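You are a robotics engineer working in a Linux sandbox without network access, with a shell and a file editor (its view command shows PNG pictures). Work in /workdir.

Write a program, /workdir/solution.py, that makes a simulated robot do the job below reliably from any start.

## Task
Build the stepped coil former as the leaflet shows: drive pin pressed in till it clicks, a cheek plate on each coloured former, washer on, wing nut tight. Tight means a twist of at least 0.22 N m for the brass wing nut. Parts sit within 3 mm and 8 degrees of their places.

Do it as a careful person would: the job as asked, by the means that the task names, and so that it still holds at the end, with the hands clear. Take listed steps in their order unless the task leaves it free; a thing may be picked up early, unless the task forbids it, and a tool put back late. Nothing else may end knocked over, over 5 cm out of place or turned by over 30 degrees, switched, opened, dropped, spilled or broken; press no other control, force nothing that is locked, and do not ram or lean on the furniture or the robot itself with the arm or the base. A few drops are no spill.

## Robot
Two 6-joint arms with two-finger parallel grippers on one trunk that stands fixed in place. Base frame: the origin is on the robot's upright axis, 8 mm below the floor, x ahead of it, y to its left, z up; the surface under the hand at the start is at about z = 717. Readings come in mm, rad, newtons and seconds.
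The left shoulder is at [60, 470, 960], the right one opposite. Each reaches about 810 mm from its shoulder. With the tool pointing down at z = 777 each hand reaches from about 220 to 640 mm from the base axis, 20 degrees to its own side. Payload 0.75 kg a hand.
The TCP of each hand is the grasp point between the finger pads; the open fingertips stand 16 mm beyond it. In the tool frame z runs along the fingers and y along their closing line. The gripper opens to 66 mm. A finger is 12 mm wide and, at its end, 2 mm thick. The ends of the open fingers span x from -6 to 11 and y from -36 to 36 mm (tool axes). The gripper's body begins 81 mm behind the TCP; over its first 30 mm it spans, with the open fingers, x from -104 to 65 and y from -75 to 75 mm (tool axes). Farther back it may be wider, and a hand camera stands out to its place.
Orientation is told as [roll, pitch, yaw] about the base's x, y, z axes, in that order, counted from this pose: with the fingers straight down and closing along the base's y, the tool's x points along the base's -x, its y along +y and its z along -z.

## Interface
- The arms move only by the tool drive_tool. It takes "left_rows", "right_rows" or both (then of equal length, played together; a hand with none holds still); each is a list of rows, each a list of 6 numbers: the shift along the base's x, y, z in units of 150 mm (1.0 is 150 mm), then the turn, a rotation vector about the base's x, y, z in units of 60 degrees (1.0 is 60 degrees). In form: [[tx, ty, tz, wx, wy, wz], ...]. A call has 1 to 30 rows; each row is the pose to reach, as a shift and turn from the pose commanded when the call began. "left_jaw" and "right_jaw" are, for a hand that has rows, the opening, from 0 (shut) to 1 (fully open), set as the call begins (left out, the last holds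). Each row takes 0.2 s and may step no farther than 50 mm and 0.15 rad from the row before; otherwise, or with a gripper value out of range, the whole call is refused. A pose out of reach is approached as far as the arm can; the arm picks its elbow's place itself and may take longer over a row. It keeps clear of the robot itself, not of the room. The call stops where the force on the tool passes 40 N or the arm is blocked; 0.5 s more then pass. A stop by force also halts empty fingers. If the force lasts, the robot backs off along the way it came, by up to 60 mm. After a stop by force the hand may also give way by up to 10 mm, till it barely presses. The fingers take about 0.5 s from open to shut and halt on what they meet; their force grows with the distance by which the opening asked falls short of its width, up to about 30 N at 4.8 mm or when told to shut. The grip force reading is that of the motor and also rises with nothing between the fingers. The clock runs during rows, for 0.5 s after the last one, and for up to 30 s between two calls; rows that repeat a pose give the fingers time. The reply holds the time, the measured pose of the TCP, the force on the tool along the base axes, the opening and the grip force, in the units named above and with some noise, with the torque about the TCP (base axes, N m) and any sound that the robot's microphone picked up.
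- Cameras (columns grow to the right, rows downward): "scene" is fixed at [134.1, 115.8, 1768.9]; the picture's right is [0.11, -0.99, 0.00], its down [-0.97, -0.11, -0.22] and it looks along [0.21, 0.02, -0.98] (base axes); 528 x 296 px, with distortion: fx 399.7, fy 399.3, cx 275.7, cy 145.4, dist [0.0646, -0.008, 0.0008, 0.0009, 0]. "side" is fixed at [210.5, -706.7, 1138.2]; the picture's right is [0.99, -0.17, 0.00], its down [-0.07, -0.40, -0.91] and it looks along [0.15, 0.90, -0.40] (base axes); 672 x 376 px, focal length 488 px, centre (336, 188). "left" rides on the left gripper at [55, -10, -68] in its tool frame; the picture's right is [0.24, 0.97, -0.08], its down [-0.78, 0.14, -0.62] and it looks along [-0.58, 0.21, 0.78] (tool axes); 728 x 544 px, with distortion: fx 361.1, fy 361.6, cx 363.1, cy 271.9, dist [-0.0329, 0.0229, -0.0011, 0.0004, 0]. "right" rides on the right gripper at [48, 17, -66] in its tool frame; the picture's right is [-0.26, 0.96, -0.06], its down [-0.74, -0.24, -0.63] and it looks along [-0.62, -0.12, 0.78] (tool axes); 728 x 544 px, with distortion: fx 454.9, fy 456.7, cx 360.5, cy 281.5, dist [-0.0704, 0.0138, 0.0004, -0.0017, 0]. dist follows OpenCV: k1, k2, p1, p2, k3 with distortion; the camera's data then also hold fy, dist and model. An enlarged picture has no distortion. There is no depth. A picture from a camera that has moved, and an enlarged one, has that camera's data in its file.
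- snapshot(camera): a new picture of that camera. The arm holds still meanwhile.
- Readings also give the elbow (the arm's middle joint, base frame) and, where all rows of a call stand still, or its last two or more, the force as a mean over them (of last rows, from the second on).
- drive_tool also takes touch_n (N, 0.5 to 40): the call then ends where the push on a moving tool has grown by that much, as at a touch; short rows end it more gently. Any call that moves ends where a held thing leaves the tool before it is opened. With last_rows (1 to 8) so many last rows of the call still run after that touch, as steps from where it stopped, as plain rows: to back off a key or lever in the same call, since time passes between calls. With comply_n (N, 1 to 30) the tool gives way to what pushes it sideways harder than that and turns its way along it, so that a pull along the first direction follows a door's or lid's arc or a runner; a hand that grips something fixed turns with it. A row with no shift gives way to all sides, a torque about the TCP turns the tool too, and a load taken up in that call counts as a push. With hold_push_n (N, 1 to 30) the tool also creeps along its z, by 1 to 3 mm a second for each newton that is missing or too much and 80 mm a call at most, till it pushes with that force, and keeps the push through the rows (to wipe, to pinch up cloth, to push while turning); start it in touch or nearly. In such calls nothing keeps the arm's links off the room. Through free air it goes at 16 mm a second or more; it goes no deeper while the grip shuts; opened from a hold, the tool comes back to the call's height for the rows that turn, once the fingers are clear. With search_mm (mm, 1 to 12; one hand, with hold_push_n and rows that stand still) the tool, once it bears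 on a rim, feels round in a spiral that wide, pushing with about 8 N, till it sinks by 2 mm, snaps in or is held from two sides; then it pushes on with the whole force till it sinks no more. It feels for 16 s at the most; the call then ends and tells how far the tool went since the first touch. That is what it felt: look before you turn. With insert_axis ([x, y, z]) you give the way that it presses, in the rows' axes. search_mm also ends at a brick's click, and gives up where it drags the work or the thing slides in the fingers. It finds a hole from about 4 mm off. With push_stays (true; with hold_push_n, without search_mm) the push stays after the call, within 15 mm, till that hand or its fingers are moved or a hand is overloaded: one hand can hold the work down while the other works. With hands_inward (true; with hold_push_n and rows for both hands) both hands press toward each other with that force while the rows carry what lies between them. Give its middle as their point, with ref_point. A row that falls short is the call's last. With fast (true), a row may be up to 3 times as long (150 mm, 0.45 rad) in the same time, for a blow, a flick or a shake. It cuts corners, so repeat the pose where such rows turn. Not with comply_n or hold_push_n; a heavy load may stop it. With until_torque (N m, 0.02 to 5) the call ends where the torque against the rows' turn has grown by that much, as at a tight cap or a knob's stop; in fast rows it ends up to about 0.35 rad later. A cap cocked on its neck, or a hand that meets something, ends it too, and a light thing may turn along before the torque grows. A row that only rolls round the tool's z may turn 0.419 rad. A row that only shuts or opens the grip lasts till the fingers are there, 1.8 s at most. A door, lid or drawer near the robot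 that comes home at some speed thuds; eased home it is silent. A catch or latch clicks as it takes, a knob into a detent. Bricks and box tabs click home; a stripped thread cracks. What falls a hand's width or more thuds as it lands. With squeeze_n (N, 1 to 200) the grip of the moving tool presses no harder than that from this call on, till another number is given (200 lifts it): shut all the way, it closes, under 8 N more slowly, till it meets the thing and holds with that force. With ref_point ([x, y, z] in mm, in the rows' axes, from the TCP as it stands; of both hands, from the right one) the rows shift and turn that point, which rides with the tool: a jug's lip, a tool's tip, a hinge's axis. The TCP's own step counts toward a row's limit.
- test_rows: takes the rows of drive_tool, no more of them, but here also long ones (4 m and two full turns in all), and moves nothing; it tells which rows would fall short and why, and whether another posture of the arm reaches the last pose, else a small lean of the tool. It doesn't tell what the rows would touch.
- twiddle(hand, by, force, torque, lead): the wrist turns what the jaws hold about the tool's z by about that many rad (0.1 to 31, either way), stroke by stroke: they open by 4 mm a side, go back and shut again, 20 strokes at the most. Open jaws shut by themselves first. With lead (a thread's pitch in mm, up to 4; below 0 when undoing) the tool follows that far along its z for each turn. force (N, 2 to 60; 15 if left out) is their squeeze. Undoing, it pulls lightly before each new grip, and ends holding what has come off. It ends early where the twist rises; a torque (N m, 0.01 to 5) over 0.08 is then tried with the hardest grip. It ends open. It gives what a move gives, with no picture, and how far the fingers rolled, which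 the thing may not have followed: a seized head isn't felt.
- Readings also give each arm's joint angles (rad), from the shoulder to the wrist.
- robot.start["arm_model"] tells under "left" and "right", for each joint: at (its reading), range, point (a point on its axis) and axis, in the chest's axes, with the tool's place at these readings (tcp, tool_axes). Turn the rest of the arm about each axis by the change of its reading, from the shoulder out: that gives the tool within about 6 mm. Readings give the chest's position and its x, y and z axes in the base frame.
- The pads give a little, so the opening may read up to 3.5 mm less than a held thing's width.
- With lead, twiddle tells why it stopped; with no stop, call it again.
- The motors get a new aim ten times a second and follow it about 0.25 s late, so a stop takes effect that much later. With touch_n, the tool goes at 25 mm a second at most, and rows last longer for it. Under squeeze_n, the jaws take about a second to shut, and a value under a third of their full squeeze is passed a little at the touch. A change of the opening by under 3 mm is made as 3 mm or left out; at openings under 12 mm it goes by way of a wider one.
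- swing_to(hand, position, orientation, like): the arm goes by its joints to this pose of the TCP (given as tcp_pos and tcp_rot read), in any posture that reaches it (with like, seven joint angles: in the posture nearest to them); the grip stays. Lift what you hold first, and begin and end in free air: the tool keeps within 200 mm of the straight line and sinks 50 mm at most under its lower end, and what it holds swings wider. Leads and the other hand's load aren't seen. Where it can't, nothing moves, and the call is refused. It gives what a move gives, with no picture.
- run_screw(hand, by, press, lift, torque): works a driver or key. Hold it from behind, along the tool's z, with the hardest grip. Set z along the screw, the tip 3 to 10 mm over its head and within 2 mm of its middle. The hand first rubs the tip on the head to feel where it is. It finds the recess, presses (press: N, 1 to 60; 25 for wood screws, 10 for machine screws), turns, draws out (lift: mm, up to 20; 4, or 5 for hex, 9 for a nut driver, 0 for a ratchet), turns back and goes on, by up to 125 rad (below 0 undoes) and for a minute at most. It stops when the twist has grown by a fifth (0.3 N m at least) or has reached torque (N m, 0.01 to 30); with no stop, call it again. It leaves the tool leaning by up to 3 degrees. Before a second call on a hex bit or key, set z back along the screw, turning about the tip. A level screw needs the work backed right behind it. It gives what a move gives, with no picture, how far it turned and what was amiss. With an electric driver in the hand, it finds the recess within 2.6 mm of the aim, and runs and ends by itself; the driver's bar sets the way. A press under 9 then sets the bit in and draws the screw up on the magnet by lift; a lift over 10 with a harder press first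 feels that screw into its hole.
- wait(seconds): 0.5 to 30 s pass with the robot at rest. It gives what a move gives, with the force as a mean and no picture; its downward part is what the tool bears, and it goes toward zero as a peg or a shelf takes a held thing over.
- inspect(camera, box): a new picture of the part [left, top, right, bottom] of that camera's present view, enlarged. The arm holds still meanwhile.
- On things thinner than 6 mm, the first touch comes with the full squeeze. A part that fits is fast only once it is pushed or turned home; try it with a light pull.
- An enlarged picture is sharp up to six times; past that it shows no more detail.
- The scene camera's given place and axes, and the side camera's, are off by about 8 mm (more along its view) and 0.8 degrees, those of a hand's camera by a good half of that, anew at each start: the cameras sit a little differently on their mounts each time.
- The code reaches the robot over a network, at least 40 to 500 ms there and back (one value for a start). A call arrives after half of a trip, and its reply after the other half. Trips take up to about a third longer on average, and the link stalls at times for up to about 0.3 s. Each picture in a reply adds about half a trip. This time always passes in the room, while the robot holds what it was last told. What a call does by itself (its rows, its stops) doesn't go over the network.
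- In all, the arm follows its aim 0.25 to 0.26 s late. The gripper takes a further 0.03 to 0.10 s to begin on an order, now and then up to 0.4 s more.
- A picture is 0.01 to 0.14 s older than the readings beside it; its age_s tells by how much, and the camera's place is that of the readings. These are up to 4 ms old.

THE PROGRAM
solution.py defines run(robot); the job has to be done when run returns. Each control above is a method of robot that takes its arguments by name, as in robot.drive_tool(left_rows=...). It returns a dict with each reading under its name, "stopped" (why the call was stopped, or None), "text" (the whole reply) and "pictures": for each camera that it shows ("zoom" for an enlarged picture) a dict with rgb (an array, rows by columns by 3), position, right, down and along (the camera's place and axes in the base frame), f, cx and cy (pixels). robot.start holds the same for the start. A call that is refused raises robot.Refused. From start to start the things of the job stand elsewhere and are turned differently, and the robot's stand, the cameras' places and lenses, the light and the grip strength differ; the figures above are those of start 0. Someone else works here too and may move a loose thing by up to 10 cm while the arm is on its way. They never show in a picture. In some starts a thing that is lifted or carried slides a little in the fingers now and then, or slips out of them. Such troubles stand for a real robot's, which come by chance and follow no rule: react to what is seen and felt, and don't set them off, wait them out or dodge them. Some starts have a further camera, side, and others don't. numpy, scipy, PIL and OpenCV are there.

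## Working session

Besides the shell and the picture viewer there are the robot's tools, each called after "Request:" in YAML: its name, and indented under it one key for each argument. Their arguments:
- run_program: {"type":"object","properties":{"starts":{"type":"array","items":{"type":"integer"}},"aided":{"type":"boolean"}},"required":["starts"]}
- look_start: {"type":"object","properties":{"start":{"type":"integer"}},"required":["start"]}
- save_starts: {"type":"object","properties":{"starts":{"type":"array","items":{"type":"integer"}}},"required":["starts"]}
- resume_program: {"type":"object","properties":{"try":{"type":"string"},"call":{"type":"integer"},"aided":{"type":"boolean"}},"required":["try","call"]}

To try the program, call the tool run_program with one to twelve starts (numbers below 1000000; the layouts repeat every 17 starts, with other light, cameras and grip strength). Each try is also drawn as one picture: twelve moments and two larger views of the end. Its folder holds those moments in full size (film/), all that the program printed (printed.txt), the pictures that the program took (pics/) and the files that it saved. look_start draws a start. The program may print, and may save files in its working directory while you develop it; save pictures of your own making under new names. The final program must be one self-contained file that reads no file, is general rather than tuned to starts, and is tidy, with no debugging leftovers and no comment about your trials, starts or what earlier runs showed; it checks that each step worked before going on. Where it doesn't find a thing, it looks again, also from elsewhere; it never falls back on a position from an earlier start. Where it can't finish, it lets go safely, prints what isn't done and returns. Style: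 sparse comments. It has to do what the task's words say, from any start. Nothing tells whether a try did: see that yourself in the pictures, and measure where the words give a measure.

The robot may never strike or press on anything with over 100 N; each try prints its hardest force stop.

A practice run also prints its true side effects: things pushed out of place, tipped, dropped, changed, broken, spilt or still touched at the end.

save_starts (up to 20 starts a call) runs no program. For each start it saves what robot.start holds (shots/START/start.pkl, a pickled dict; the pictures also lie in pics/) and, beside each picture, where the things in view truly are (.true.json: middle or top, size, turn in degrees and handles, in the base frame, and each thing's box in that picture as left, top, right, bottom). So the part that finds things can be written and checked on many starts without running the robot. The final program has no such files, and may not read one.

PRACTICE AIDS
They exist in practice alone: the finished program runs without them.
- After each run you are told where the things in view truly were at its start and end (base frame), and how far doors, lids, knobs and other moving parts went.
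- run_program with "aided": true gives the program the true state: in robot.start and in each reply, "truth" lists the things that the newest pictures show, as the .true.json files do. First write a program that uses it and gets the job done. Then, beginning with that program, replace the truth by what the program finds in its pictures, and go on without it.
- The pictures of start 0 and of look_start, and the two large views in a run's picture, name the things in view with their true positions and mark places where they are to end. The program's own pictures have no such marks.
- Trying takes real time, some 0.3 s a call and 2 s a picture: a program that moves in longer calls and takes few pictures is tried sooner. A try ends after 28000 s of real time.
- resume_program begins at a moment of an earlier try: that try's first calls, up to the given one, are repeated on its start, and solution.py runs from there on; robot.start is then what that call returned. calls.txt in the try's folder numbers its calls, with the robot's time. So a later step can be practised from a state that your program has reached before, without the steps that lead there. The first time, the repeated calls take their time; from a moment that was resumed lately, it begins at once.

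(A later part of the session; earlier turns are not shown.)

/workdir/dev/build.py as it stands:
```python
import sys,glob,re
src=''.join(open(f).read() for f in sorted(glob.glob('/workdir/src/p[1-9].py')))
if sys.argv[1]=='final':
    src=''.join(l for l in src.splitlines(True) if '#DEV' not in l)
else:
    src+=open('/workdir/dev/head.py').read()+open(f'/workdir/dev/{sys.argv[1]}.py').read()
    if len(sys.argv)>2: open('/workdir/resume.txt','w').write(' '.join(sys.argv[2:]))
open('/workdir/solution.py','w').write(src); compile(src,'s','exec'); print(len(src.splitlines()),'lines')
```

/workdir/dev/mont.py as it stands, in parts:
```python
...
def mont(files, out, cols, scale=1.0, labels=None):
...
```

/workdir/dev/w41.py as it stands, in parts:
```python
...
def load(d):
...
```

```bash
cd /workdir && python3 dev/build.py final && python3 dev/lint.py; awk 'length>120{print FILENAME": "FNR": "length}' solution.py; grep -n "note(\|show(\|checkpoint\|pickle\|open(" solution.py; diff <(cat final_070.py) solution.py | head -400
```

```text
2027 lines
unread attrs set()
undefined set()
dev attrs []
33a34,37
> STEPS = ('pin', *(kind for former in FORMERS for kind in (former, 'cheek')), 'washer', 'nut')
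> PLATES = FORMERS + ('cheek', 'washer')
> FALLEN = {'nut': 'lying nut', **{kind: 'standing ' + kind for kind in FORMERS}}
> SIZES.update({FALLEN[kind]: (SIZES[kind][0], SIZES[kind][3], 1, SIZES[kind][1]) for kind in FORMERS})
116a121,125
> def moved(T, lines):
>     points, tangents, walls = np.split(lines[:, :9], 3, 1) @ T[:3, :3].T
>     return np.hstack([points + at(T), tangents, walls, lines[:, 9:]])
> 
> 
151a161,172
> def standing(kind):
>     """A former on its long side."""
>     length, width, r, height = SIZES[kind]
>     lines = []
>     for side in (1, -1):
>         face = moved(shift(0, side * height / 2, -width / 2) @ turn(PI / 2), outline(length, width, r, 0))
>         face[:, 7] = side * width * (face[:, 2] < -0.6 * r)
>         x = side * (length / 2 - r)
>         lines += [face, line((x, -4, -r), (x, 4, -r), 12, tube=-side * r)]
>     return lines, []
> 
> 
174,175c195
<     points, tangents, walls = np.split(np.vstack(lines)[:, :9], 3, 1) @ ON_SIDE[:3, :3].T
<     return [edges(points + at(ON_SIDE), tangents, walls)], []
---
>     return [moved(ON_SIDE, np.vstack(lines))], []
212c232
<     else:
---
>     elif kind in PLATES:
213a234,235
>     else:
>         lines, solids = standing(kind.split()[-1])
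387c409
<         heights = 3 * np.round(lines[:, 2] / 3)
---
>         points, heights = lines[:, :3] + lines[:, 9:] * np.cross(UP, lines[:, 3:6]), 3 * np.round(lines[:, 2] / 3)
393c415
<             cells = np.round(carry(turn(z=yaw), lines[:, :3])[:, :2] / step + 0.5).astype(int) + pad
---
>             cells = np.round(carry(turn(z=yaw), points)[:, :2] / step + 0.5).astype(int) + pad
473a496,499
> class Unreachable(Trouble):
>     """No hand can take a thing where it is."""
> 
> 
781,782c807
< READY = {**dict.fromkeys(FORMERS, 20), 'cheek': 22, 'washer': 21, 'nut': 20, 'lying nut': 7, 'block': 30,
<          'mandrel': 30, 'pin': 102}
---
> READY = {**dict.fromkeys(FORMERS, 20), 'cheek': 22, 'washer': 21, 'nut': 20, 'block': 30, 'mandrel': 30, 'pin': 102}
803a829,831
>     def on_edge(self):
>         return self.kind in FORMERS and self.form != self.kind
> 
885c913
<     def right_colour(self, kind, pic, T):
---
>     def right_colour(self, form, pic, T):
886a915
>         kind = form.split()[-1]
889c918
<         uv = pic.pixels(carry(inv(pic.cam) @ T, self.hull(kind) * [0.72, 0.72, 0]))
---
>         uv = pic.pixels(carry(inv(pic.cam) @ T, self.hull(form) * [0.72, 0.72, 0]))
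1010c1039
<         tops = {READY[kind], SIZES[kind][3] + BOARD}
---
>         tops = {READY.get(kind, SIZES[kind][3]), SIZES[kind][3] + BOARD}
1067,1068c1096,1101
<         if kind == 'nut':
<             fits += self.resting('lying nut', pics)
---
>         if kind in FALLEN:
>             fits += [f for f in self.resting(FALLEN[kind], pics) if kind == 'nut' or f.quality > 0.8]
>         if kind == 'mandrel' and STEPS[len(self.stack)] in PLATES:
>             ahead = copy(self)  # The next plate may have fallen onto the post.
>             ahead.stack += (STEPS[len(self.stack)],)
>             fits += ahead.resting(kind, pics)
1119c1152
<             if self.convincing(thing, fits[-1]) or (thing.kind == 'pin' and len(alike) > 2):
---
>             if self.convincing(thing, fits[-1]) or (thing.kind in ('pin', 'mandrel') and len(alike) > 2):
1261c1294
<     def refresh(self, thing, pics, least=0.55):
---
>     def refresh(self, thing, pics, least=0.45):
1266a1300,1302
>         if f.quality < 0.85 and thing.form in PLATES and apart(thing.pose, self.mandrel.pose) > 5:
>             leaning = fit(pics, model, f.pose, (3, 3, 3, 0.1, 0.1, 0.1), 4)
>             f = leaning if leaning.quality > max(f.quality + 0.08, 0.7) else f
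1280c1316
<             self.refresh(thing, pics, 0.45 if kind == 'pin' else 0.55)
---
>             self.refresh(thing, pics, 0.45 if kind == 'pin' or thing.form != kind else 0.55)
1344c1380
<     def clutter(self, but):
---
>     def clutter(self, but, step=3):
1346c1382
<         return np.vstack([self.obstacles(but)[::3]] + [board.rim() for board in self.boards])
---
>         return np.vstack([self.obstacles(but)[::step]] + [board.rim() for board in self.boards])
1354,1355c1390,1391
<     def free_place(self, arm, taker):
<         """A level resting pose for the load, clear of all else and handy for the arm that takes it next."""
---
>     def free_place(self, arm, taker, grip=None):
>         """A level resting pose for the load, clear of all else and handy for taking it again."""
1373,1374c1409
<                     and self.handy(taker, arm.load, T)
<                     and arm.clear_of_robot(arm.joints(hand))):
---
>                     and self.handy(taker, arm.load, T, grip) and arm.clear_of_robot(arm.joints(hand))):
1378,1379c1413,1417
<     def handy(self, arm, thing, T):
<         """Whether the arm could easily take a thing that lies at T."""
---
>     def handy(self, arm, thing, T, grip=None):
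>         """Whether the arm could easily take a thing that lies at T, by this grip or by one of the usual ones."""
>         if grip is not None:
>             room = hand_clearance(T @ grip, 0, OPEN, self.obstacles(thing))
>             return room > 25 and self.strain(arm, T @ grip, 150) < 1.2 and arm.clear_of_robot(arm.joints(T @ grip), 20)
1385c1423
<         return thing is arm.load or any(self.strain(arm, T @ grip, 150) < 1.5 for grip in grips)
---
>         return thing is arm.load or any(self.strain(arm, T @ usual, 150) < 1.5 for usual in grips)
1387c1425
<     def put_down(self, arm, taker, sweep=0.0):
---
>     def put_down(self, arm, taker, sweep=0.0, grip=None):
1389c1427
<         place = self.free_place(arm, taker)
---
>         place = self.free_place(arm, taker, grip)
1397a1436,1495
>     def gaps(self, thing, way=(0, 0, 0)):
>         """How far the clutter would be from a thing after a shift; what is lower than the thing counts less."""
>         points, size = self.clutter(thing, 1), SIZES[thing.kind if thing.on_edge() else thing.form][:3]
>         lower = points[:, 2] < carry(thing.pose, self.hull(thing.form))[:, 2].min() + (12 if thing.on_edge() else 3)
>         return outside(carry(inv(shift(*way) @ level(thing.pose)), points), *np.array(size) * self.scale) + 15 * lower
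> 
>     def ways_out(self, thing):
>         """Shifts that leave a thing lying in the open and keep it off the cheek board's rails, the best first."""
>         def cost(way):
>             T, gaps = shift(*way) @ thing.pose, np.array([self.gaps(thing, way * k / 4) for k in range(1, 5)])
>             barred = gaps.min() < min(now.min(), -6) - 6 or self.boards[1].distance(T) < np.clip(to_rails - 5, -15, 45)
>             crowding = max(9 - gaps[-1].min(), 0) + max(-gaps[:, now > -3].min(), 0)
>             too_far = min(arm.distance(T) for arm in self.arms) - COMFORT
>             awkward = np.maximum([260 - T[0, 3], 130 - apart(T, self.mandrel.pose), too_far], 0).sum()
>             return crowding / 3 + awkward / 15 + norm(way) / 35 + 9 * (not self.over_table(T, 25)) + 100 * barred
> 
>         now, to_rails = self.gaps(thing), self.boards[1].distance(thing.pose)
>         if thing.kind == 'pin' or apart(thing.pose, self.mandrel.pose) < 25:
>             return []
>         if thing.on_edge():
>             return sorted(np.outer((0.7, -0.7), SIZES[thing.form][3] * level(thing.pose)[:3, 1]), key=cost)
>         ways = [min(np.outer(range(30, 100, 15), turn(z=k * PI / 12)[:3, 0]), key=cost) for k in range(24)]
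>         return [way for way in sorted(ways, key=cost)[:12] if cost(way) < 100]
> 
>     def rake(self, thing):
>         """Moves a thing with a corner of the shut fingertips: by its hole if it lies flat, else from the side."""
>         def hand(posture, along):
>             return shift(*at(thing.pose) + along * unit(way) - depth * UP) @ posture
> 
>         def cost(arm, posture):
>             room = min(hand_clearance(hand(posture, along), 0, 0, obstacles) for along in stroke[::2])
>             slant = 2 * abs(posture[:3, 0] @ unit(way)) - posture[2, 0] + 3 * lean(posture)
>             ends = (self.strain(arm, hand(posture, along), 130) for along in stroke[[0, -1]])
>             return max(ends) + slant + max(8 - room, 0) / 2 if room > 4 else np.inf
> 
>         flat, obstacles = thing.form == thing.kind, self.obstacles(thing)
>         depth = 2.5 if flat else SIZES[thing.form][3] / 4
>         postures = [turn(z=k * PI / 8) @ turn(y=tilt) @ DOWNWARD @ shift(1.6 if tilt > 0 else -8.44, 0, -TIP)
>                     for k, tilt in product(range(16), (0.45, -0.45, 0.75))]
>         for way in self.ways_out(thing):
>             behind = 0 if flat else (self.hull(thing.form) @ thing.pose[:3, :3].T @ unit(way)).min() - 12
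>             stroke = np.linspace(behind, norm(way), 19)
>             choices = sorted(((cost(*choice), *choice) for choice in product(self.arms, postures)), key=lambda c: c[0])
>             usable = (c for c in choices if c[0] < 9 and self.free_way(c[1], hand(c[2], behind), 5))
>             _, arm, posture = next(usable, (None, None, None))
>             if arm:
>                 break
>         else:
>             return
>         self.go(arm, hover(hand(posture, behind), 60), opening=OPEN)
>         self.refresh(thing, [self.look(arm)])
>         arm.jaws(0, squeeze_n=200)
>         arm.settle(shift(z=depth + 6) @ hand(posture, behind), 1, 4)
>         arm.move(hand(posture, behind), 3, pressing=True)
>         arm.press(hand(posture, behind), 3 * flat, [hand(posture, along) for along in stroke])
>         arm.move(shift(z=30) @ arm.pose(), 8)
>         self.rise(arm)
>         thing.pose, thing.known, thing.misses = shift(*way) @ thing.pose, False, Counter()
>         self.find(thing)
> 
1415d1512
< STEPS = ('pin', *(kind for former in FORMERS for kind in (former, 'cheek')), 'washer', 'nut')
1527a1625,1629
>     def lies_badly(self, thing):
>         if thing.on_edge() or (thing.form == 'lying nut' and apart(thing.pose, self.mandrel.pose) < 100):
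>             return True
>         return sum(thing.misses.values()) >= (1 if self.gaps(thing).min() < 3 else 3)
> 
1530c1632,1638
<             self.fetch(thing)
---
>             if self.lies_badly(thing):
>                 self.rake(thing)
>             try:
>                 self.fetch(thing)
>             except Unreachable:
>                 self.rake(thing)
>                 raise
1619c1727
<             raise Trouble('the wing nut cannot be reached')
---
>             raise Unreachable('the wing nut cannot be reached')
1623c1731
<         self.put_down(arm, arm, -36 * np.sign(tilt))
---
>         self.put_down(arm, arm, -36 * np.sign(tilt), self.grip('wings', -0.5 * np.sign(tilt)))
1625,1626d1732
<         if nut.form != 'nut':
<             raise Trouble('the wing nut lies on its side')
1662a1769,1770
>         if thing.form != thing.kind:
>             raise Trouble(f'the {NAMES[thing.kind]} is on its side')
1679c1787
<             raise Trouble(f'the {NAMES[thing.kind]} cannot be reached')
---
>             raise Unreachable(f'the {NAMES[thing.kind]} cannot be reached')
```

```bash
cd /workdir && cp solution.py final_078.py && rm -rf src_078 && cp -r src src_078
```

```text
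(no output)
```

Request:
run_program:
  starts: [206,207,208,209,210,211,212,213,214,215,216,217]

```text
start 206: the program ran to its end; ended at 1623 s after 861 calls; force stops 0; side effects: none; picture: runs/078_start206/film.png
truly, at the start (base frame, mm): mandrel foot middle [431.0, 135.0, 766.0], turned -161.0 degrees; white former middle [309.0, -35.0, 721.0], turned -101.0 degrees; brown cheek plate middle [435.0, 495.0, 726.0], turned -8.0 degrees; blue former middle [425.0, -35.0, 721.0], turned 23.0 degrees; brown cheek plate middle [423.0, 411.0, 726.0], turned -8.0 degrees; green former middle [322.0, -131.0, 721.0], turned 87.0 degrees; brown cheek plate middle [411.0, 327.0, 726.0], turned -8.0 degrees; yellow former middle [360.0, -225.0, 721.0], turned -3.0 degrees; brown cheek plate middle [317.0, 515.0, 726.0], turned -5.0 degrees; red former middle [379.0, -111.0, 721.0], turned -122.0 degrees; brown cheek plate middle [304.0, 431.0, 726.0], turned 157.0 degrees; wide washer middle [293.0, 342.0, 726.0], turned -89.0 degrees; drive pin middle [308.0, -202.0, 759.0], turned 127.0 degrees; brass wing nut middle [280.0, -209.0, 725.0], turned 79.0 degrees; former board middle [344.0, -108.0, 722.0], turned -97.0 degrees; cheek board middle [365.0, 419.0, 716.0], turned -98.0 degrees
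truly, at the end (base frame, mm): mandrel foot middle [302.0, 94.0, 766.0], turned -145.0 degrees; white former middle [302.0, 94.0, 741.0], turned -145.0 degrees; brown cheek plate middle [302.0, 94.0, 808.0], turned -143.0 degrees; blue former middle [302.0, 94.0, 756.0], turned 35.0 degrees; brown cheek plate middle [302.0, 94.0, 778.0], turned -145.0 degrees; green former middle [302.0, 94.0, 771.0], turned -145.0 degrees; brown cheek plate middle [302.0, 94.0, 749.0], turned -145.0 degrees; yellow former middle [302.0, 94.0, 786.0], turned -145.0 degrees; brown cheek plate middle [302.0, 94.0, 793.0], turned -145.0 degrees; red former middle [302.0, 94.0, 801.0], turned 37.0 degrees; brown cheek plate middle [302.0, 94.0, 764.0], turned 35.0 degrees; wide washer middle [302.0, 93.0, 811.0], turned -150.0 degrees; drive pin middle [287.0, 83.0, 766.0], turned -77.0 degrees; brass wing nut middle [302.0, 94.0, 823.0], turned 52.0 degrees; cheek board middle [365.0, 419.0, 716.0], turned -98.0 degrees; copper wire middle [665.0, 484.0, 716.0]

start 207: the program ran to its end; ended at 1383 s after 705 calls; force stops 0; side effects: none; picture: runs/078_start207/film.png
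truly, at the start (base frame, mm): mandrel foot middle [456.0, 36.0, 760.0], turned 29.0 degrees; white former middle [458.0, -105.0, 713.0], turned 93.0 degrees; brown cheek plate middle [384.0, 385.0, 717.0], turned 6.0 degrees; blue former middle [329.0, -148.0, 713.0], turned 102.0 degrees; brown cheek plate middle [393.0, 298.0, 717.0], turned 6.0 degrees; green former middle [335.0, -234.0, 713.0], turned -56.0 degrees; brown cheek plate middle [402.0, 212.0, 717.0], turned 6.0 degrees; yellow former middle [423.0, -352.0, 713.0], turned -18.0 degrees; brown cheek plate middle [269.0, 379.0, 717.0], turned -19.0 degrees; red former middle [436.0, -287.0, 713.0], turned -53.0 degrees; brown cheek plate middle [280.0, 287.0, 717.0], turned -1.0 degrees; wide washer middle [286.0, 200.0, 717.0], turned 110.0 degrees; drive pin middle [335.0, -322.0, 752.0], turned -173.0 degrees; brass wing nut middle [359.0, -373.0, 711.0], turned -90.0 degrees; former board middle [381.0, -227.0, 714.0], turned -87.0 degrees; cheek board middle [335.0, 292.0, 708.0], turned -84.0 degrees
truly, at the end (base frame, mm): mandrel foot middle [332.0, 2.0, 760.0], turned 52.0 degrees; white former middle [332.0, 2.0, 734.0], turned 52.0 degrees; brown cheek plate middle [332.0, 2.0, 802.0], turned -127.0 degrees; blue former middle [332.0, 2.0, 749.0], turned 52.0 degrees; brown cheek plate middle [332.0, 1.0, 772.0], turned -128.0 degrees; green former middle [332.0, 2.0, 765.0], turned -128.0 degrees; brown cheek plate middle [332.0, 1.0, 742.0], turned -128.0 degrees; yellow former middle [332.0, 1.0, 780.0], turned 52.0 degrees; brown cheek plate middle [332.0, 1.0, 787.0], turned -128.0 degrees; red former middle [332.0, 2.0, 795.0], turned 52.0 degrees; brown cheek plate middle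 [332.0, 2.0, 757.0], turned -128.0 degrees; wide washer middle [332.0, 2.0, 806.0], turned 65.0 degrees; drive pin middle [343.0, 17.0, 760.0], turned -164.0 degrees; brass wing nut middle [332.0, 2.0, 818.0], turned -24.0 degrees; cheek board middle [335.0, 292.0, 708.0], turned -84.0 degrees; former board middle [381.0, -227.0, 714.0], turned -87.0 degrees

start 208: the program ran to its end; ended at 1582 s after 857 calls; force stops 0; side effects: none; picture: runs/078_start208/film.png
truly, at the start (base frame, mm): mandrel foot middle [371.0, 167.0, 769.0], turned -147.0 degrees; white former middle [397.0, -6.0, 721.0], turned -172.0 degrees; brown cheek plate middle [348.0, 529.0, 724.0], turned 6.0 degrees; blue former middle [298.0, -30.0, 721.0], turned 135.0 degrees; brown cheek plate middle [357.0, 445.0, 724.0], turned 6.0 degrees; green former middle [329.0, -105.0, 721.0], turned 157.0 degrees; brown cheek plate middle [366.0, 361.0, 724.0], turned 6.0 degrees; yellow former middle [424.0, -209.0, 721.0], turned -78.0 degrees; brown cheek plate middle [231.0, 518.0, 724.0], turned -169.0 degrees; red former middle [429.0, -73.0, 721.0], turned 153.0 degrees; brown cheek plate middle [243.0, 436.0, 724.0], turned -179.0 degrees; wide washer middle [248.0, 348.0, 723.0], turned -84.0 degrees; drive pin middle [370.0, -203.0, 761.0], turned 128.0 degrees; brass wing nut middle [309.0, -185.0, 726.0], turned 114.0 degrees; former board middle [378.0, -88.0, 722.0], turned -74.0 degrees; cheek board middle [299.0, 439.0, 714.0], turned -84.0 degrees
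truly, at the end (base frame, mm): mandrel foot middle [279.0, 102.0, 769.0], turned -154.0 degrees; white former middle [279.0, 102.0, 742.0], turned -154.0 degrees; brown cheek plate middle [279.0, 101.0, 813.0], turned 24.0 degrees; blue former middle [279.0, 102.0, 758.0], turned -154.0 degrees; brown cheek plate middle [279.0, 102.0, 782.0], turned 26.0 degrees; green former middle [279.0, 102.0, 774.0], turned -154.0 degrees; brown cheek plate middle [279.0, 101.0, 750.0], turned 25.0 degrees; yellow former middle [279.0, 102.0, 790.0], turned -154.0 degrees; brown cheek plate middle [279.0, 102.0, 797.0], turned 25.0 degrees; red former middle [279.0, 102.0, 805.0], turned -155.0 degrees; brown cheek plate middle [279.0, 102.0, 766.0], turned 26.0 degrees; wide washer middle [279.0, 102.0, 817.0], turned -140.0 degrees; drive pin middle [262.0, 93.0, 770.0], turned 126.0 degrees; brass wing nut middle [279.0, 102.0, 829.0], turned -177.0 degrees; cheek board middle [299.0, 439.0, 714.0], turned -84.0 degrees; copper wire middle [569.0, 582.0, 715.0]

start 209: the program ran to its end; ended at 1594 s after 765 calls; force stops 0; side effects: none; picture: runs/078_start209/film.png
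truly, at the start (base frame, mm): mandrel foot middle [514.0, 4.0, 765.0], turned -131.0 degrees; white former middle [368.0, -150.0, 716.0], turned 132.0 degrees; brown cheek plate middle [464.0, 365.0, 721.0], turned -9.0 degrees; blue former middle [495.0, -154.0, 716.0], turned -123.0 degrees; brown cheek plate middle [451.0, 281.0, 721.0], turned -9.0 degrees; green former middle [340.0, -239.0, 716.0], turned -71.0 degrees; brown cheek plate middle [438.0, 197.0, 721.0], turned -9.0 degrees; yellow former middle [455.0, -334.0, 716.0], turned 37.0 degrees; brown cheek plate middle [343.0, 384.0, 721.0], turned -9.0 degrees; red former middle [468.0, -242.0, 716.0], turned 3.0 degrees; brown cheek plate middle [326.0, 302.0, 721.0], turned -161.0 degrees; wide washer middle [317.0, 217.0, 720.0], turned -80.0 degrees; drive pin middle [369.0, -295.0, 757.0], turned 99.0 degrees; brass wing nut middle [370.0, -355.0, 721.0], turned 1.0 degrees; former board middle [407.0, -235.0, 717.0], turned -96.0 degrees; cheek board middle [391.0, 290.0, 711.0], turned -99.0 degrees
truly, at the end (base frame, mm): mandrel foot middle [330.0, 10.0, 765.0], turned -167.0 degrees; white former middle [330.0, 10.0, 738.0], turned 13.0 degrees; brown cheek plate middle [330.0, 10.0, 809.0], turned 13.0 degrees; blue former middle [330.0, 10.0, 754.0], turned -167.0 degrees; brown cheek plate middle [330.0, 10.0, 778.0], turned 13.0 degrees; green former middle [330.0, 10.0, 770.0], turned -167.0 degrees; brown cheek plate middle [330.0, 10.0, 746.0], turned 13.0 degrees; yellow former middle [330.0, 10.0, 786.0], turned 14.0 degrees; brown cheek plate middle [330.0, 10.0, 793.0], turned 13.0 degrees; red former middle [330.0, 10.0, 801.0], turned 13.0 degrees; brown cheek plate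 middle [330.0, 10.0, 762.0], turned -167.0 degrees; wide washer middle [330.0, 9.0, 813.0], turned -122.0 degrees; drive pin middle [311.0, 6.0, 765.0], turned 87.0 degrees; brass wing nut middle [330.0, 10.0, 825.0], turned -70.0 degrees; cheek board middle [391.0, 290.0, 711.0], turned -99.0 degrees; former board middle [407.0, -234.0, 717.0], turned -96.0 degrees

start 210: the program ran to its end; ended at 1910 s after 864 calls; force stops 0; side effects: none; picture: runs/078_start210/film.png
truly, at the start (base frame, mm): mandrel foot middle [357.0, 19.0, 771.0], turned -92.0 degrees; white former middle [299.0, -100.0, 724.0], turned 89.0 degrees; brown cheek plate middle [360.0, 350.0, 728.0], turned -1.0 degrees; blue former middle [382.0, -117.0, 724.0], turned -115.0 degrees; brown cheek plate middle [358.0, 256.0, 728.0], turned -1.0 degrees; green former middle [258.0, -235.0, 724.0], turned -119.0 degrees; brown cheek plate middle [357.0, 162.0, 728.0], turned -1.0 degrees; yellow former middle [267.0, -380.0, 721.0], turned -90.0 degrees; brown cheek plate middle [240.0, 349.0, 728.0], turned -14.0 degrees; red former middle [341.0, -245.0, 724.0], turned -161.0 degrees; brown cheek plate middle [240.0, 261.0, 728.0], turned 175.0 degrees; wide washer middle [236.0, 163.0, 727.0], turned -92.0 degrees; drive pin middle [235.0, -319.0, 764.0], turned 154.0 degrees; brass wing nut middle [352.0, -182.0, 729.0], turned -27.0 degrees; coil former leaflet middle [650.0, -46.0, 844.0], turned -91.0 degrees; former board middle [302.0, -231.0, 725.0], turned -98.0 degrees
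truly, at the end (base frame, mm): mandrel foot middle [354.0, 16.0, 771.0], turned -96.0 degrees; white former middle [354.0, 16.0, 745.0], turned 84.0 degrees; brown cheek plate middle [354.0, 16.0, 800.0], turned -95.0 degrees; blue former middle [354.0, 16.0, 761.0], turned 85.0 degrees; brown cheek plate middle [354.0, 16.0, 769.0], turned -95.0 degrees; green former middle [354.0, 16.0, 776.0], turned 85.0 degrees; brown cheek plate middle [353.0, 16.0, 753.0], turned -96.0 degrees; yellow former middle [353.0, 16.0, 792.0], turned 85.0 degrees; brown cheek plate middle [353.0, 16.0, 815.0], turned 85.0 degrees; red former middle [353.0, 16.0, 808.0], turned 85.0 degrees; brown cheek plate middle [354.0, 15.0, 784.0], turned -95.0 degrees; wide washer middle [354.0, 16.0, 819.0], turned 33.0 degrees; drive pin middle [352.0, -4.0, 772.0], turned -172.0 degrees; brass wing nut middle [354.0, 16.0, 831.0], turned 154.0 degrees; cheek board middle [298.0, 257.0, 718.0], turned -91.0 degrees; former board middle [302.0, -231.0, 725.0], turned -98.0 degrees

start 211: the program ran to its end; ended at 1573 s after 788 calls; force stops 0; side effects: none; picture: runs/078_start211/film.png
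truly, at the start (base frame, mm): mandrel foot middle [488.0, 38.0, 772.0], turned 30.0 degrees; white former middle [425.0, -136.0, 724.0], turned 170.0 degrees; brown cheek plate middle [466.0, 355.0, 730.0], turned -5.0 degrees; blue former middle [304.0, -89.0, 724.0], turned -37.0 degrees; brown cheek plate middle [458.0, 266.0, 730.0], turned -5.0 degrees; green former middle [323.0, -362.0, 716.0], turned 171.0 degrees; brown cheek plate middle [450.0, 177.0, 730.0], turned -5.0 degrees; yellow former middle [337.0, -225.0, 724.0], turned -152.0 degrees; brown cheek plate middle [349.0, 362.0, 730.0], turned 155.0 degrees; red former middle [422.0, -223.0, 724.0], turned 113.0 degrees; brown cheek plate middle [337.0, 280.0, 730.0], turned 174.0 degrees; wide washer middle [329.0, 188.0, 729.0], turned 114.0 degrees; drive pin middle [333.0, -263.0, 764.0], turned -62.0 degrees; brass wing nut middle [251.0, -279.0, 729.0], turned -67.0 degrees; former board middle [357.0, -197.0, 725.0], turned -95.0 degrees; cotton thread middle [744.0, -288.0, 711.0]
truly, at the end (base frame, mm): mandrel foot middle [338.0, 13.0, 772.0], turned 50.0 degrees; white former middle [338.0, 13.0, 746.0], turned -130.0 degrees; brown cheek plate middle [338.0, 13.0, 816.0], turned -130.0 degrees; blue former middle [338.0, 13.0, 761.0], turned -131.0 degrees; brown cheek plate middle [338.0, 13.0, 785.0], turned -131.0 degrees; green former middle [338.0, 13.0, 777.0], turned -131.0 degrees; brown cheek plate middle [338.0, 12.0, 753.0], turned -130.0 degrees; yellow former middle [338.0, 13.0, 793.0], turned -130.0 degrees; brown cheek plate middle [338.0, 13.0, 800.0], turned 50.0 degrees; red former middle [338.0, 13.0, 808.0], turned 50.0 degrees; brown cheek plate middle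 [338.0, 13.0, 769.0], turned 49.0 degrees; wide washer middle [338.0, 12.0, 819.0], turned 90.0 degrees; drive pin middle [350.0, 28.0, 772.0], turned 104.0 degrees; brass wing nut middle [338.0, 13.0, 832.0], turned -171.0 degrees; cheek board middle [399.0, 272.0, 719.0], turned -95.0 degrees; former board middle [357.0, -198.0, 725.0], turned -95.0 degrees

start 212: the program ran to its end; ended at 1827 s after 788 calls; force stops 0; side effects: none; picture: runs/078_start212/film.png
truly, at the start (base frame, mm): mandrel foot middle [358.0, 235.0, 772.0], turned -12.0 degrees; white former middle [390.0, 89.0, 725.0], turned 101.0 degrees; brown cheek plate middle [366.0, 571.0, 729.0], turned 5.0 degrees; blue former middle [313.0, 36.0, 725.0], turned -178.0 degrees; brown cheek plate middle [373.0, 477.0, 729.0], turned 5.0 degrees; green former middle [336.0, -38.0, 725.0], turned -143.0 degrees; brown cheek plate middle [381.0, 383.0, 729.0], turned 5.0 degrees; yellow former middle [417.0, -12.0, 725.0], turned -31.0 degrees; brown cheek plate middle [251.0, 565.0, 729.0], turned 13.0 degrees; red former middle [363.0, -147.0, 725.0], turned -12.0 degrees; brown cheek plate middle [255.0, 465.0, 729.0], turned 11.0 degrees; wide washer middle [264.0, 374.0, 728.0], turned -87.0 degrees; drive pin middle [364.0, -115.0, 765.0], turned 65.0 degrees; brass wing nut middle [309.0, -102.0, 730.0], turned -75.0 degrees; former board middle [385.0, -28.0, 726.0], turned -85.0 degrees; cheek board middle [315.0, 473.0, 719.0], turned -85.0 degrees
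truly, at the end (base frame, mm): mandrel foot middle [358.0, 235.0, 772.0], turned -12.0 degrees; white former middle [359.0, 235.0, 746.0], turned 168.0 degrees; brown cheek plate middle [359.0, 235.0, 800.0], turned -12.0 degrees; blue former middle [359.0, 235.0, 762.0], turned 168.0 degrees; brown cheek plate middle [359.0, 235.0, 770.0], turned -12.0 degrees; green former middle [359.0, 235.0, 777.0], turned 168.0 degrees; brown cheek plate middle [359.0, 235.0, 754.0], turned -12.0 degrees; yellow former middle [359.0, 235.0, 793.0], turned 168.0 degrees; brown cheek plate middle [359.0, 235.0, 816.0], turned -13.0 degrees; red former middle [359.0, 235.0, 808.0], turned -12.0 degrees; brown cheek plate middle [359.0, 235.0, 785.0], turned -12.0 degrees; wide washer middle [358.0, 235.0, 819.0], turned -102.0 degrees; drive pin middle [377.0, 231.0, 773.0], turned -122.0 degrees; brass wing nut middle [358.0, 235.0, 831.0], turned 9.0 degrees; cheek board middle [315.0, 473.0, 719.0], turned -85.0 degrees; copper wire middle [583.0, 628.0, 720.0]

start 213: the program ran to its end; ended at 1850 s after 863 calls; force stops 0; side effects: none; picture: runs/078_start213/film.png
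truly, at the start (base frame, mm): mandrel foot middle [435.0, 139.0, 764.0], turned 73.0 degrees; white former middle [429.0, -15.0, 717.0], turned -117.0 degrees; brown cheek plate middle [459.0, 524.0, 721.0], turned -12.0 degrees; blue former middle [318.0, 35.0, 717.0], turned -25.0 degrees; brown cheek plate middle [442.0, 442.0, 721.0], turned -12.0 degrees; green former middle [302.0, -44.0, 717.0], turned -13.0 degrees; brown cheek plate middle [425.0, 360.0, 721.0], turned -12.0 degrees; yellow former middle [346.0, -204.0, 717.0], turned 83.0 degrees; brown cheek plate middle [346.0, 548.0, 721.0], turned -12.0 degrees; red former middle [389.0, -91.0, 717.0], turned 96.0 degrees; brown cheek plate middle [329.0, 463.0, 721.0], turned 168.0 degrees; wide washer middle [309.0, 380.0, 721.0], turned -87.0 degrees; drive pin middle [292.0, -139.0, 757.0], turned 37.0 degrees; brass wing nut middle [259.0, -156.0, 722.0], turned 62.0 degrees; former board middle [353.0, -73.0, 718.0], turned -98.0 degrees; cheek board middle [385.0, 454.0, 711.0], turned -102.0 degrees
truly, at the end (base frame, mm): mandrel foot middle [435.0, 139.0, 764.0], turned 73.0 degrees; white former middle [435.0, 139.0, 738.0], turned -107.0 degrees; brown cheek plate middle [435.0, 138.0, 793.0], turned -107.0 degrees; blue former middle [435.0, 139.0, 754.0], turned -107.0 degrees; brown cheek plate middle [435.0, 138.0, 762.0], turned -107.0 degrees; green former middle [435.0, 139.0, 769.0], turned 74.0 degrees; brown cheek plate middle [435.0, 139.0, 746.0], turned -107.0 degrees; yellow former middle [435.0, 138.0, 785.0], turned -107.0 degrees; brown cheek plate middle [435.0, 138.0, 808.0], turned -106.0 degrees; red former middle [435.0, 138.0, 801.0], turned -107.0 degrees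; brown cheek plate middle [435.0, 138.0, 777.0], turned 73.0 degrees; wide washer middle [434.0, 139.0, 812.0], turned -101.0 degrees; drive pin middle [441.0, 157.0, 765.0], turned -22.0 degrees; brass wing nut middle [435.0, 139.0, 824.0], turned -179.0 degrees; cheek board middle [386.0, 454.0, 711.0], turned -102.0 degrees; copper wire middle [675.0, 514.0, 711.0]

start 214: the program ran to its end; ended at 1504 s after 833 calls; force stops 0; side effects: none; picture: runs/078_start214/film.png
truly, at the start (base frame, mm): mandrel foot middle [343.0, 194.0, 761.0], turned 127.0 degrees; white former middle [300.0, 43.0, 715.0], turned -175.0 degrees; brown cheek plate middle [359.0, 573.0, 720.0], turned -2.0 degrees; blue former middle [405.0, 39.0, 715.0], turned 145.0 degrees; brown cheek plate middle [357.0, 485.0, 720.0], turned -2.0 degrees; green former middle [342.0, -30.0, 715.0], turned 143.0 degrees; brown cheek plate middle [354.0, 398.0, 720.0], turned -2.0 degrees; yellow former middle [354.0, -124.0, 715.0], turned -75.0 degrees; brown cheek plate middle [232.0, 577.0, 720.0], turned -2.0 degrees; red former middle [406.0, -91.0, 715.0], turned -159.0 degrees; brown cheek plate middle [229.0, 495.0, 720.0], turned 173.0 degrees; wide washer middle [226.0, 402.0, 720.0], turned -111.0 degrees; drive pin middle [323.0, -146.0, 754.0], turned 40.0 degrees; brass wing nut middle [260.0, -98.0, 719.0], turned 119.0 degrees; former board middle [351.0, -37.0, 715.0], turned -91.0 degrees; coil former leaflet middle [682.0, 204.0, 835.0], turned -84.0 degrees
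truly, at the end (base frame, mm): mandrel foot middle [343.0, 194.0, 761.0], turned 127.0 degrees; white former middle [343.0, 194.0, 736.0], turned 127.0 degrees; brown cheek plate middle [343.0, 195.0, 789.0], turned -53.0 degrees; blue former middle [343.0, 194.0, 751.0], turned 127.0 degrees; brown cheek plate middle [343.0, 195.0, 759.0], turned -53.0 degrees; green former middle [343.0, 194.0, 766.0], turned -53.0 degrees; brown cheek plate middle [343.0, 195.0, 743.0], turned -53.0 degrees; yellow former middle [343.0, 194.0, 782.0], turned 127.0 degrees; brown cheek plate middle [343.0, 195.0, 804.0], turned -53.0 degrees; red former middle [343.0, 194.0, 797.0], turned 127.0 degrees; brown cheek plate middle [343.0, 194.0, 774.0], turned 127.0 degrees; wide washer middle [343.0, 195.0, 808.0], turned -155.0 degrees; drive pin middle [331.0, 210.0, 762.0], turned 10.0 degrees; brass wing nut middle [343.0, 194.0, 820.0], turned -161.0 degrees; cheek board middle [293.0, 487.0, 710.0], turned -92.0 degrees; copper wire middle [560.0, 629.0, 709.0]

start 215: the program ran to its end; ended at 1674 s after 803 calls; force stops 0; side effects: none; picture: runs/078_start215/film.png
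truly, at the start (base frame, mm): mandrel foot middle [448.0, 113.0, 778.0], turned -85.0 degrees; white former middle [321.0, -18.0, 731.0], turned -37.0 degrees; brown cheek plate middle [452.0, 461.0, 735.0], turned -9.0 degrees; blue former middle [296.0, -71.0, 731.0], turned 150.0 degrees; brown cheek plate middle [437.0, 367.0, 735.0], turned -9.0 degrees; green former middle [417.0, -15.0, 731.0], turned 150.0 degrees; brown cheek plate middle [423.0, 273.0, 735.0], turned -9.0 degrees; yellow former middle [419.0, -82.0, 731.0], turned 113.0 degrees; brown cheek plate middle [330.0, 479.0, 735.0], turned -9.0 degrees; red former middle [326.0, -250.0, 728.0], turned -72.0 degrees; brown cheek plate middle [315.0, 385.0, 735.0], turned -9.0 degrees; wide washer middle [301.0, 291.0, 734.0], turned -101.0 degrees; drive pin middle [283.0, -191.0, 771.0], turned -14.0 degrees; brass wing nut middle [332.0, -137.0, 736.0], turned -143.0 degrees; former board middle [350.0, -103.0, 732.0], turned -104.0 degrees; cheek board middle [376.0, 376.0, 725.0], turned -99.0 degrees
truly, at the end (base frame, mm): mandrel foot middle [362.0, 117.0, 778.0], turned -63.0 degrees; white former middle [362.0, 117.0, 752.0], turned -63.0 degrees; brown cheek plate middle [362.0, 117.0, 807.0], turned -63.0 degrees; blue former middle [363.0, 117.0, 768.0], turned 117.0 degrees; brown cheek plate middle [362.0, 117.0, 776.0], turned -63.0 degrees; green former middle [362.0, 117.0, 783.0], turned -63.0 degrees; brown cheek plate middle [363.0, 117.0, 760.0], turned -63.0 degrees; yellow former middle [362.0, 117.0, 799.0], turned -64.0 degrees; brown cheek plate middle [362.0, 117.0, 822.0], turned -63.0 degrees; red former middle [362.0, 117.0, 814.0], turned -63.0 degrees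; brown cheek plate middle [362.0, 117.0, 791.0], turned -63.0 degrees; wide washer middle [362.0, 117.0, 825.0], turned -129.0 degrees; drive pin middle [371.0, 100.0, 779.0], turned -126.0 degrees; brass wing nut middle [362.0, 117.0, 837.0], turned -79.0 degrees; cheek board middle [376.0, 376.0, 725.0], turned -99.0 degrees; copper wire middle [654.0, 510.0, 726.0]

start 216: the program ran to its end; ended at 1656 s after 792 calls; force stops 0; side effects: none; picture: runs/078_start216/film.png
truly, at the start (base frame, mm): mandrel foot middle [393.0, -32.0, 768.0], turned 160.0 degrees; white former middle [257.0, -185.0, 722.0], turned 176.0 degrees; brown cheek plate middle [438.0, 310.0, 727.0], turned -6.0 degrees; blue former middle [361.0, -333.0, 722.0], turned 6.0 degrees; brown cheek plate middle [428.0, 217.0, 727.0], turned -6.0 degrees; green former middle [356.0, -200.0, 722.0], turned -88.0 degrees; brown cheek plate middle [419.0, 125.0, 727.0], turned -6.0 degrees; yellow former middle [307.0, -390.0, 722.0], turned 174.0 degrees; brown cheek plate middle [303.0, 320.0, 727.0], turned -173.0 degrees; red former middle [390.0, -266.0, 722.0], turned 179.0 degrees; brown cheek plate middle [300.0, 233.0, 727.0], turned 176.0 degrees; wide washer middle [287.0, 139.0, 727.0], turned 66.0 degrees; drive pin middle [254.0, -350.0, 761.0], turned 163.0 degrees; brass wing nut middle [225.0, -355.0, 727.0], turned 146.0 degrees; former board middle [309.0, -272.0, 723.0], turned -94.0 degrees; cheek board middle [363.0, 224.0, 717.0], turned -96.0 degrees
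truly, at the end (base frame, mm): mandrel foot middle [325.0, 4.0, 768.0], turned 172.0 degrees; white former middle [325.0, 4.0, 743.0], turned 172.0 degrees; brown cheek plate middle [325.0, 3.0, 810.0], turned -9.0 degrees; blue former middle [325.0, 4.0, 758.0], turned -8.0 degrees; brown cheek plate middle [325.0, 4.0, 780.0], turned -8.0 degrees; green former middle [325.0, 4.0, 773.0], turned 172.0 degrees; brown cheek plate middle [325.0, 4.0, 750.0], turned -8.0 degrees; yellow former middle [325.0, 3.0, 788.0], turned 173.0 degrees; brown cheek plate middle [325.0, 3.0, 795.0], turned 173.0 degrees; red former middle [326.0, 4.0, 803.0], turned 173.0 degrees; brown cheek plate middle [325.0, 4.0, 765.0], turned 172.0 degrees; wide washer middle [325.0, 4.0, 814.0], turned 9.0 degrees; drive pin middle [307.0, 6.0, 768.0], turned 128.0 degrees; brass wing nut middle [325.0, 4.0, 826.0], turned 144.0 degrees; former board middle [309.0, -272.0, 723.0], turned -94.0 degrees; cheek board middle [363.0, 224.0, 717.0], turned -96.0 degrees

start 217: the program ran to its end; ended at 1586 s after 889 calls; force stops 0; side effects: none; picture: runs/078_start217/film.png
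truly, at the start (base frame, mm): mandrel foot middle [371.0, 163.0, 775.0], turned 122.0 degrees; white former middle [327.0, 19.0, 728.0], turned -153.0 degrees; brown cheek plate middle [339.0, 535.0, 732.0], turned 5.0 degrees; blue former middle [449.0, 24.0, 728.0], turned -180.0 degrees; brown cheek plate middle [346.0, 450.0, 732.0], turned 5.0 degrees; green former middle [399.0, -209.0, 725.0], turned -161.0 degrees; brown cheek plate middle [353.0, 366.0, 732.0], turned 5.0 degrees; yellow former middle [412.0, -137.0, 728.0], turned 107.0 degrees; brown cheek plate middle [224.0, 527.0, 732.0], turned 12.0 degrees; red former middle [410.0, -78.0, 728.0], turned 179.0 degrees; brown cheek plate middle [231.0, 440.0, 732.0], turned -10.0 degrees; wide washer middle [233.0, 356.0, 732.0], turned -95.0 degrees; drive pin middle [339.0, -171.0, 768.0], turned -96.0 degrees; brass wing nut middle [330.0, -66.0, 733.0], turned 79.0 degrees; former board middle [373.0, -61.0, 729.0], turned -91.0 degrees; coil former leaflet middle [700.0, 168.0, 849.0], turned -85.0 degrees
truly, at the end (base frame, mm): mandrel foot middle [299.0, 153.0, 775.0], turned 140.0 degrees; white former middle [299.0, 153.0, 750.0], turned 140.0 degrees; brown cheek plate middle [299.0, 153.0, 819.0], turned -40.0 degrees; blue former middle [299.0, 153.0, 765.0], turned 140.0 degrees; brown cheek plate middle [298.0, 153.0, 788.0], turned -40.0 degrees; green former middle [299.0, 153.0, 780.0], turned 140.0 degrees; brown cheek plate middle [298.0, 153.0, 757.0], turned -40.0 degrees; yellow former middle [299.0, 153.0, 796.0], turned -40.0 degrees; brown cheek plate middle [299.0, 154.0, 803.0], turned -41.0 degrees; red former middle [298.0, 153.0, 811.0], turned 139.0 degrees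; brown cheek plate middle [299.0, 153.0, 773.0], turned -40.0 degrees; wide washer middle [299.0, 153.0, 822.0], turned 174.0 degrees; drive pin middle [284.0, 166.0, 776.0], turned 37.0 degrees; brass wing nut middle [299.0, 153.0, 834.0], turned 79.0 degrees; cheek board middle [286.0, 446.0, 723.0], turned -85.0 degrees; copper wire middle [584.0, 590.0, 723.0]
```

```bash
cd /workdir; cmp solution.py final_078.py && echo same; for d in runs/078_start*; do echo "$d: printed=[$(cat $d/printed.txt)]"; done; ls runs/078_start206 runs/078_start206/film; ls runs/078_start206/pics | head -8; tail -12 runs/078_start206/calls.txt; cat dev/tl.py; cat dev/mont.py
```

```text
same
runs/078_start206: printed=[]
runs/078_start207: printed=[]
runs/078_start208: printed=[]
runs/078_start209: printed=[]
runs/078_start210: printed=[]
runs/078_start211: printed=[]
runs/078_start212: printed=[]
runs/078_start213: printed=[]
runs/078_start214: printed=[]
runs/078_start215: printed=[]
runs/078_start216: printed=[]
runs/078_start217: printed=[]
runs/078_start206:
calls.txt
film
film.png
pics
printed.txt
solution.py

runs/078_start206/film:
00_0s.png
01_47s.png
02_95s.png
03_181s.png
04_286s.png
05_411s.png
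06_510s.png
07_702s.png
08_965s.png
09_1193s.png
10_1401s.png
11_1623s.png
000_left.json
000_left.png
000_right.json
000_right.png
000_scene.json
000_scene.png
000_side.json
000_side.png
850 1600.6 s drive_tool
851 1602.2 s drive_tool
852 1603.4 s drive_tool
853 1604.5 s drive_tool
854 1605.7 s drive_tool
855 1606.9 s drive_tool
856 1608.2 s drive_tool
857 1608.3 s inspect
858 1609.8 s drive_tool
859 1611.9 s drive_tool
860 1618.0 s drive_tool
861 1622.6 s drive_tool
import glob,os,json,sys
d='/workdir/runs/'+sys.argv[1]; lo=int(sys.argv[2])
ins=[l.split() for l in open(d+'/calls.txt') if 'inspect' in l]
ps=sorted((int(os.path.basename(p).split('_')[0]),p) for p in glob.glob(d+'/pics/*_zoom.json'))
for l,(n,p) in zip(ins,ps):
    if n>=lo: print(f'c{l[0]} p{n}',[round(x) for x in json.load(open(p))['position']], end=' | ')
print()
import sys, cv2, numpy as np
def mont(files, out, cols, scale=1.0, labels=None):
    ims=[cv2.imread(f) if isinstance(f,str) else f for f in files]
    ims=[cv2.resize(i,None,fx=scale,fy=scale,interpolation=cv2.INTER_AREA if scale<1 else cv2.INTER_CUBIC) for i in ims]
    h=max(i.shape[0] for i in ims); w=max(i.shape[1] for i in ims)
    rows=(len(ims)+cols-1)//cols
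    M=np.zeros((rows*h,cols*w,3),np.uint8)
    for k,i in enumerate(ims):
        r,c=divmod(k,cols); M[r*h:r*h+i.shape[0],c*w:c*w+i.shape[1]]=i
        lab=labels[k] if labels else (files[k] if isinstance(files[k],str) else str(k))
        cv2.putText(M,lab[-32:],(c*w+3,r*h+14),0,0.45,(0,255,255),1)
    cv2.imwrite(out,M)
if __name__=='__main__':
    mont(sys.argv[4:],sys.argv[1],int(sys.argv[2]),float(sys.argv[3]))
```

View /workdir/runs/078_start210/film.png

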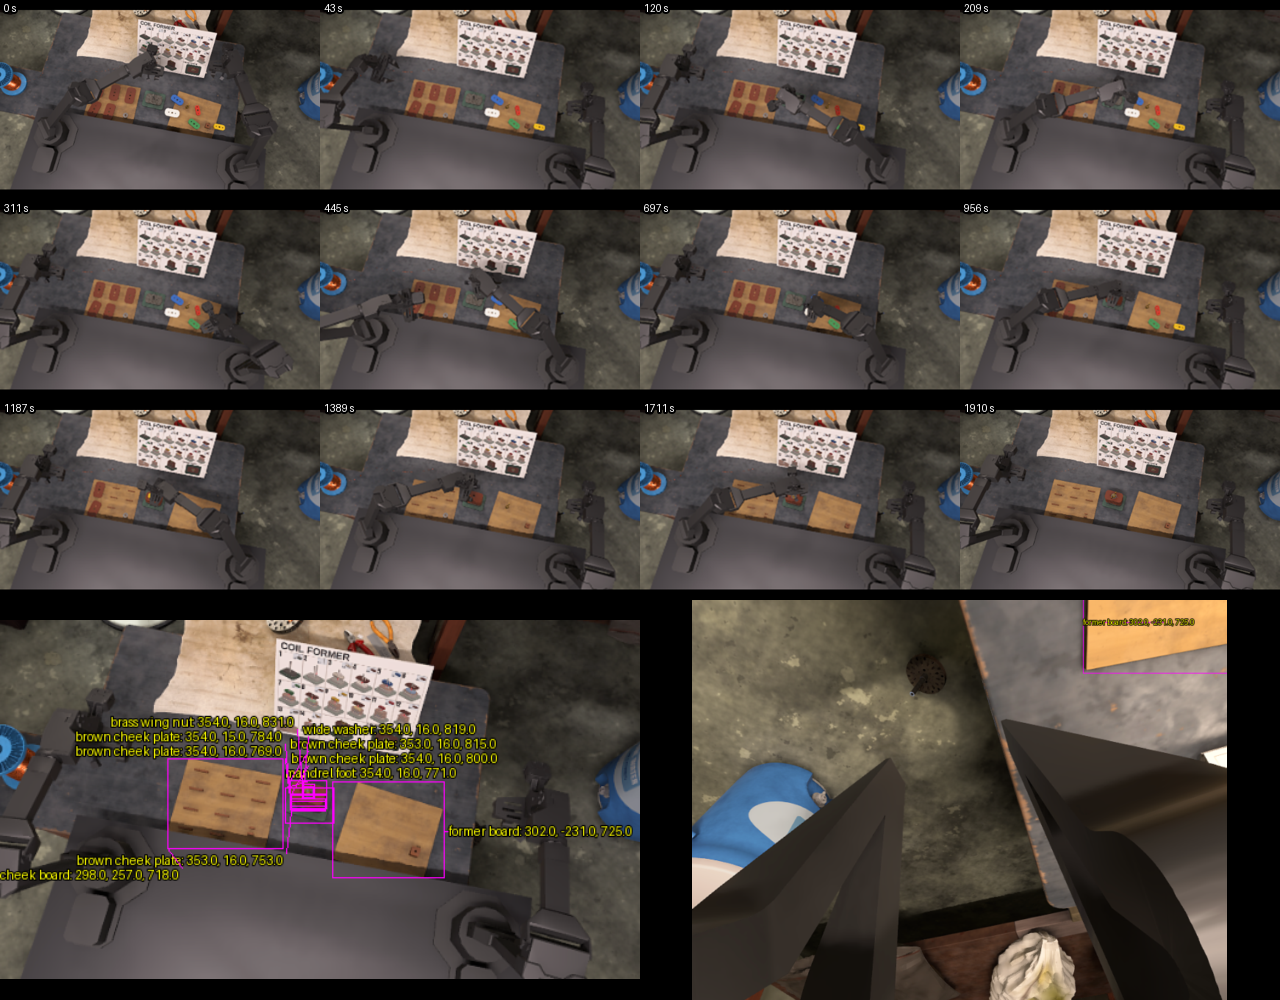

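```bash
cd /workdir && cat > dev/z10.py <<'E'
import glob,os,json,sys
sys.path.insert(0,'/workdir/dev')
from mont import mont
last=[]
for d in sorted(glob.glob('/workdir/runs/078_start*')):
    ins=[l.split() for l in open(d+'/calls.txt') if 'inspect' in l]
    ps=sorted((int(os.path.basename(p).split('_')[0]),p) for p in glob.glob(d+'/pics/*_zoom.json'))
    groups=[];cur=[]
    for l,(n,p) in zip(ins,ps):
        j=json.load(open(p)); hi=j['position'][2]>975 and j['f']<900
        if hi: cur.append((n,int(l[0]),float(l[1])))
        elif cur: groups.append(cur); cur=[]
    print(d[-3:],len(ins),len(ps),[f'p{g[0][0]}-{g[-1][0]}@{g[0][2]:.0f}s' for g in groups if len(g)>1])
    print('    other lines:',[l.strip() for l in open(d+'/calls.txt') if len(l.split())>4][:5])
    last.append(ps[-1][1][:-4]+'png')
mont(last,'/workdir/v/end078.png',4,0.5)
E
python3 dev/z10.py; python3 -c "
import json;print(json.load(open('/workdir/runs/078_start206/pics/010_zoom.json')))"
```

```text
206 141 141 ['p4-9@7s', 'p17-38@29s', 'p49-59@89s', 'p92-96@198s']
    other lines: []
207 124 124 ['p4-9@8s', 'p18-39@31s', 'p50-52@95s', 'p57-60@106s', 'p100-105@229s']
    other lines: []
208 143 143 ['p4-9@8s', 'p24-39@39s', 'p49-69@94s', 'p99-104@222s']
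    other lines: []
209 133 133 ['p4-9@8s', 'p18-39@32s', 'p52-54@104s', 'p59-69@115s', 'p104-108@260s', 'p141-145@352s']
    other lines: []
210 162 162 ['p4-10@9s', 'p18-39@33s', 'p50-82@102s', 'p91-106@211s', 'p194-199@455s']
    other lines: []
211 133 133 ['p22-39@37s', 'p50-60@92s', 'p99-103@224s', 'p449-461@897s']
    other lines: []
212 135 135 ['p4-10@8s', 'p18-39@36s', 'p50-60@111s']
    other lines: []
213 142 142 ['p4-10@9s', 'p24-39@46s', 'p49-59@107s']
    other lines: []
214 138 138 ['p4-9@8s', 'p24-39@40s', 'p50-52@93s', 'p57-60@104s']
    other lines: []
215 134 134 ['p2-9@3s', 'p17-38@32s', 'p51-61@104s', 'p94-98@218s']
    other lines: []
216 132 132 ['p4-10@9s', 'p18-39@34s', 'p49-59@101s', 'p92-96@214s']
    other lines: []
217 152 152 ['p4-9@7s', 'p17-38@29s', 'p50-70@90s', 'p99-103@208s', 'p572-583@990s']
    other lines: []Traceback (most recent call last):
  File "<string>", line 2, in <module>
    import json;print(json.load(open('/workdir/runs/078_start206/pics/010_zoom.json')))
                                ~~~~^^^^^^^^^^^^^^^^^^^^^^^^^^^^^^^^^^^^^^^^^^^^^^^^^
FileNotFoundError: [Errno 2] No such file or directory: '/workdir/runs/078_start206/pics/010_zoom.json'
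```

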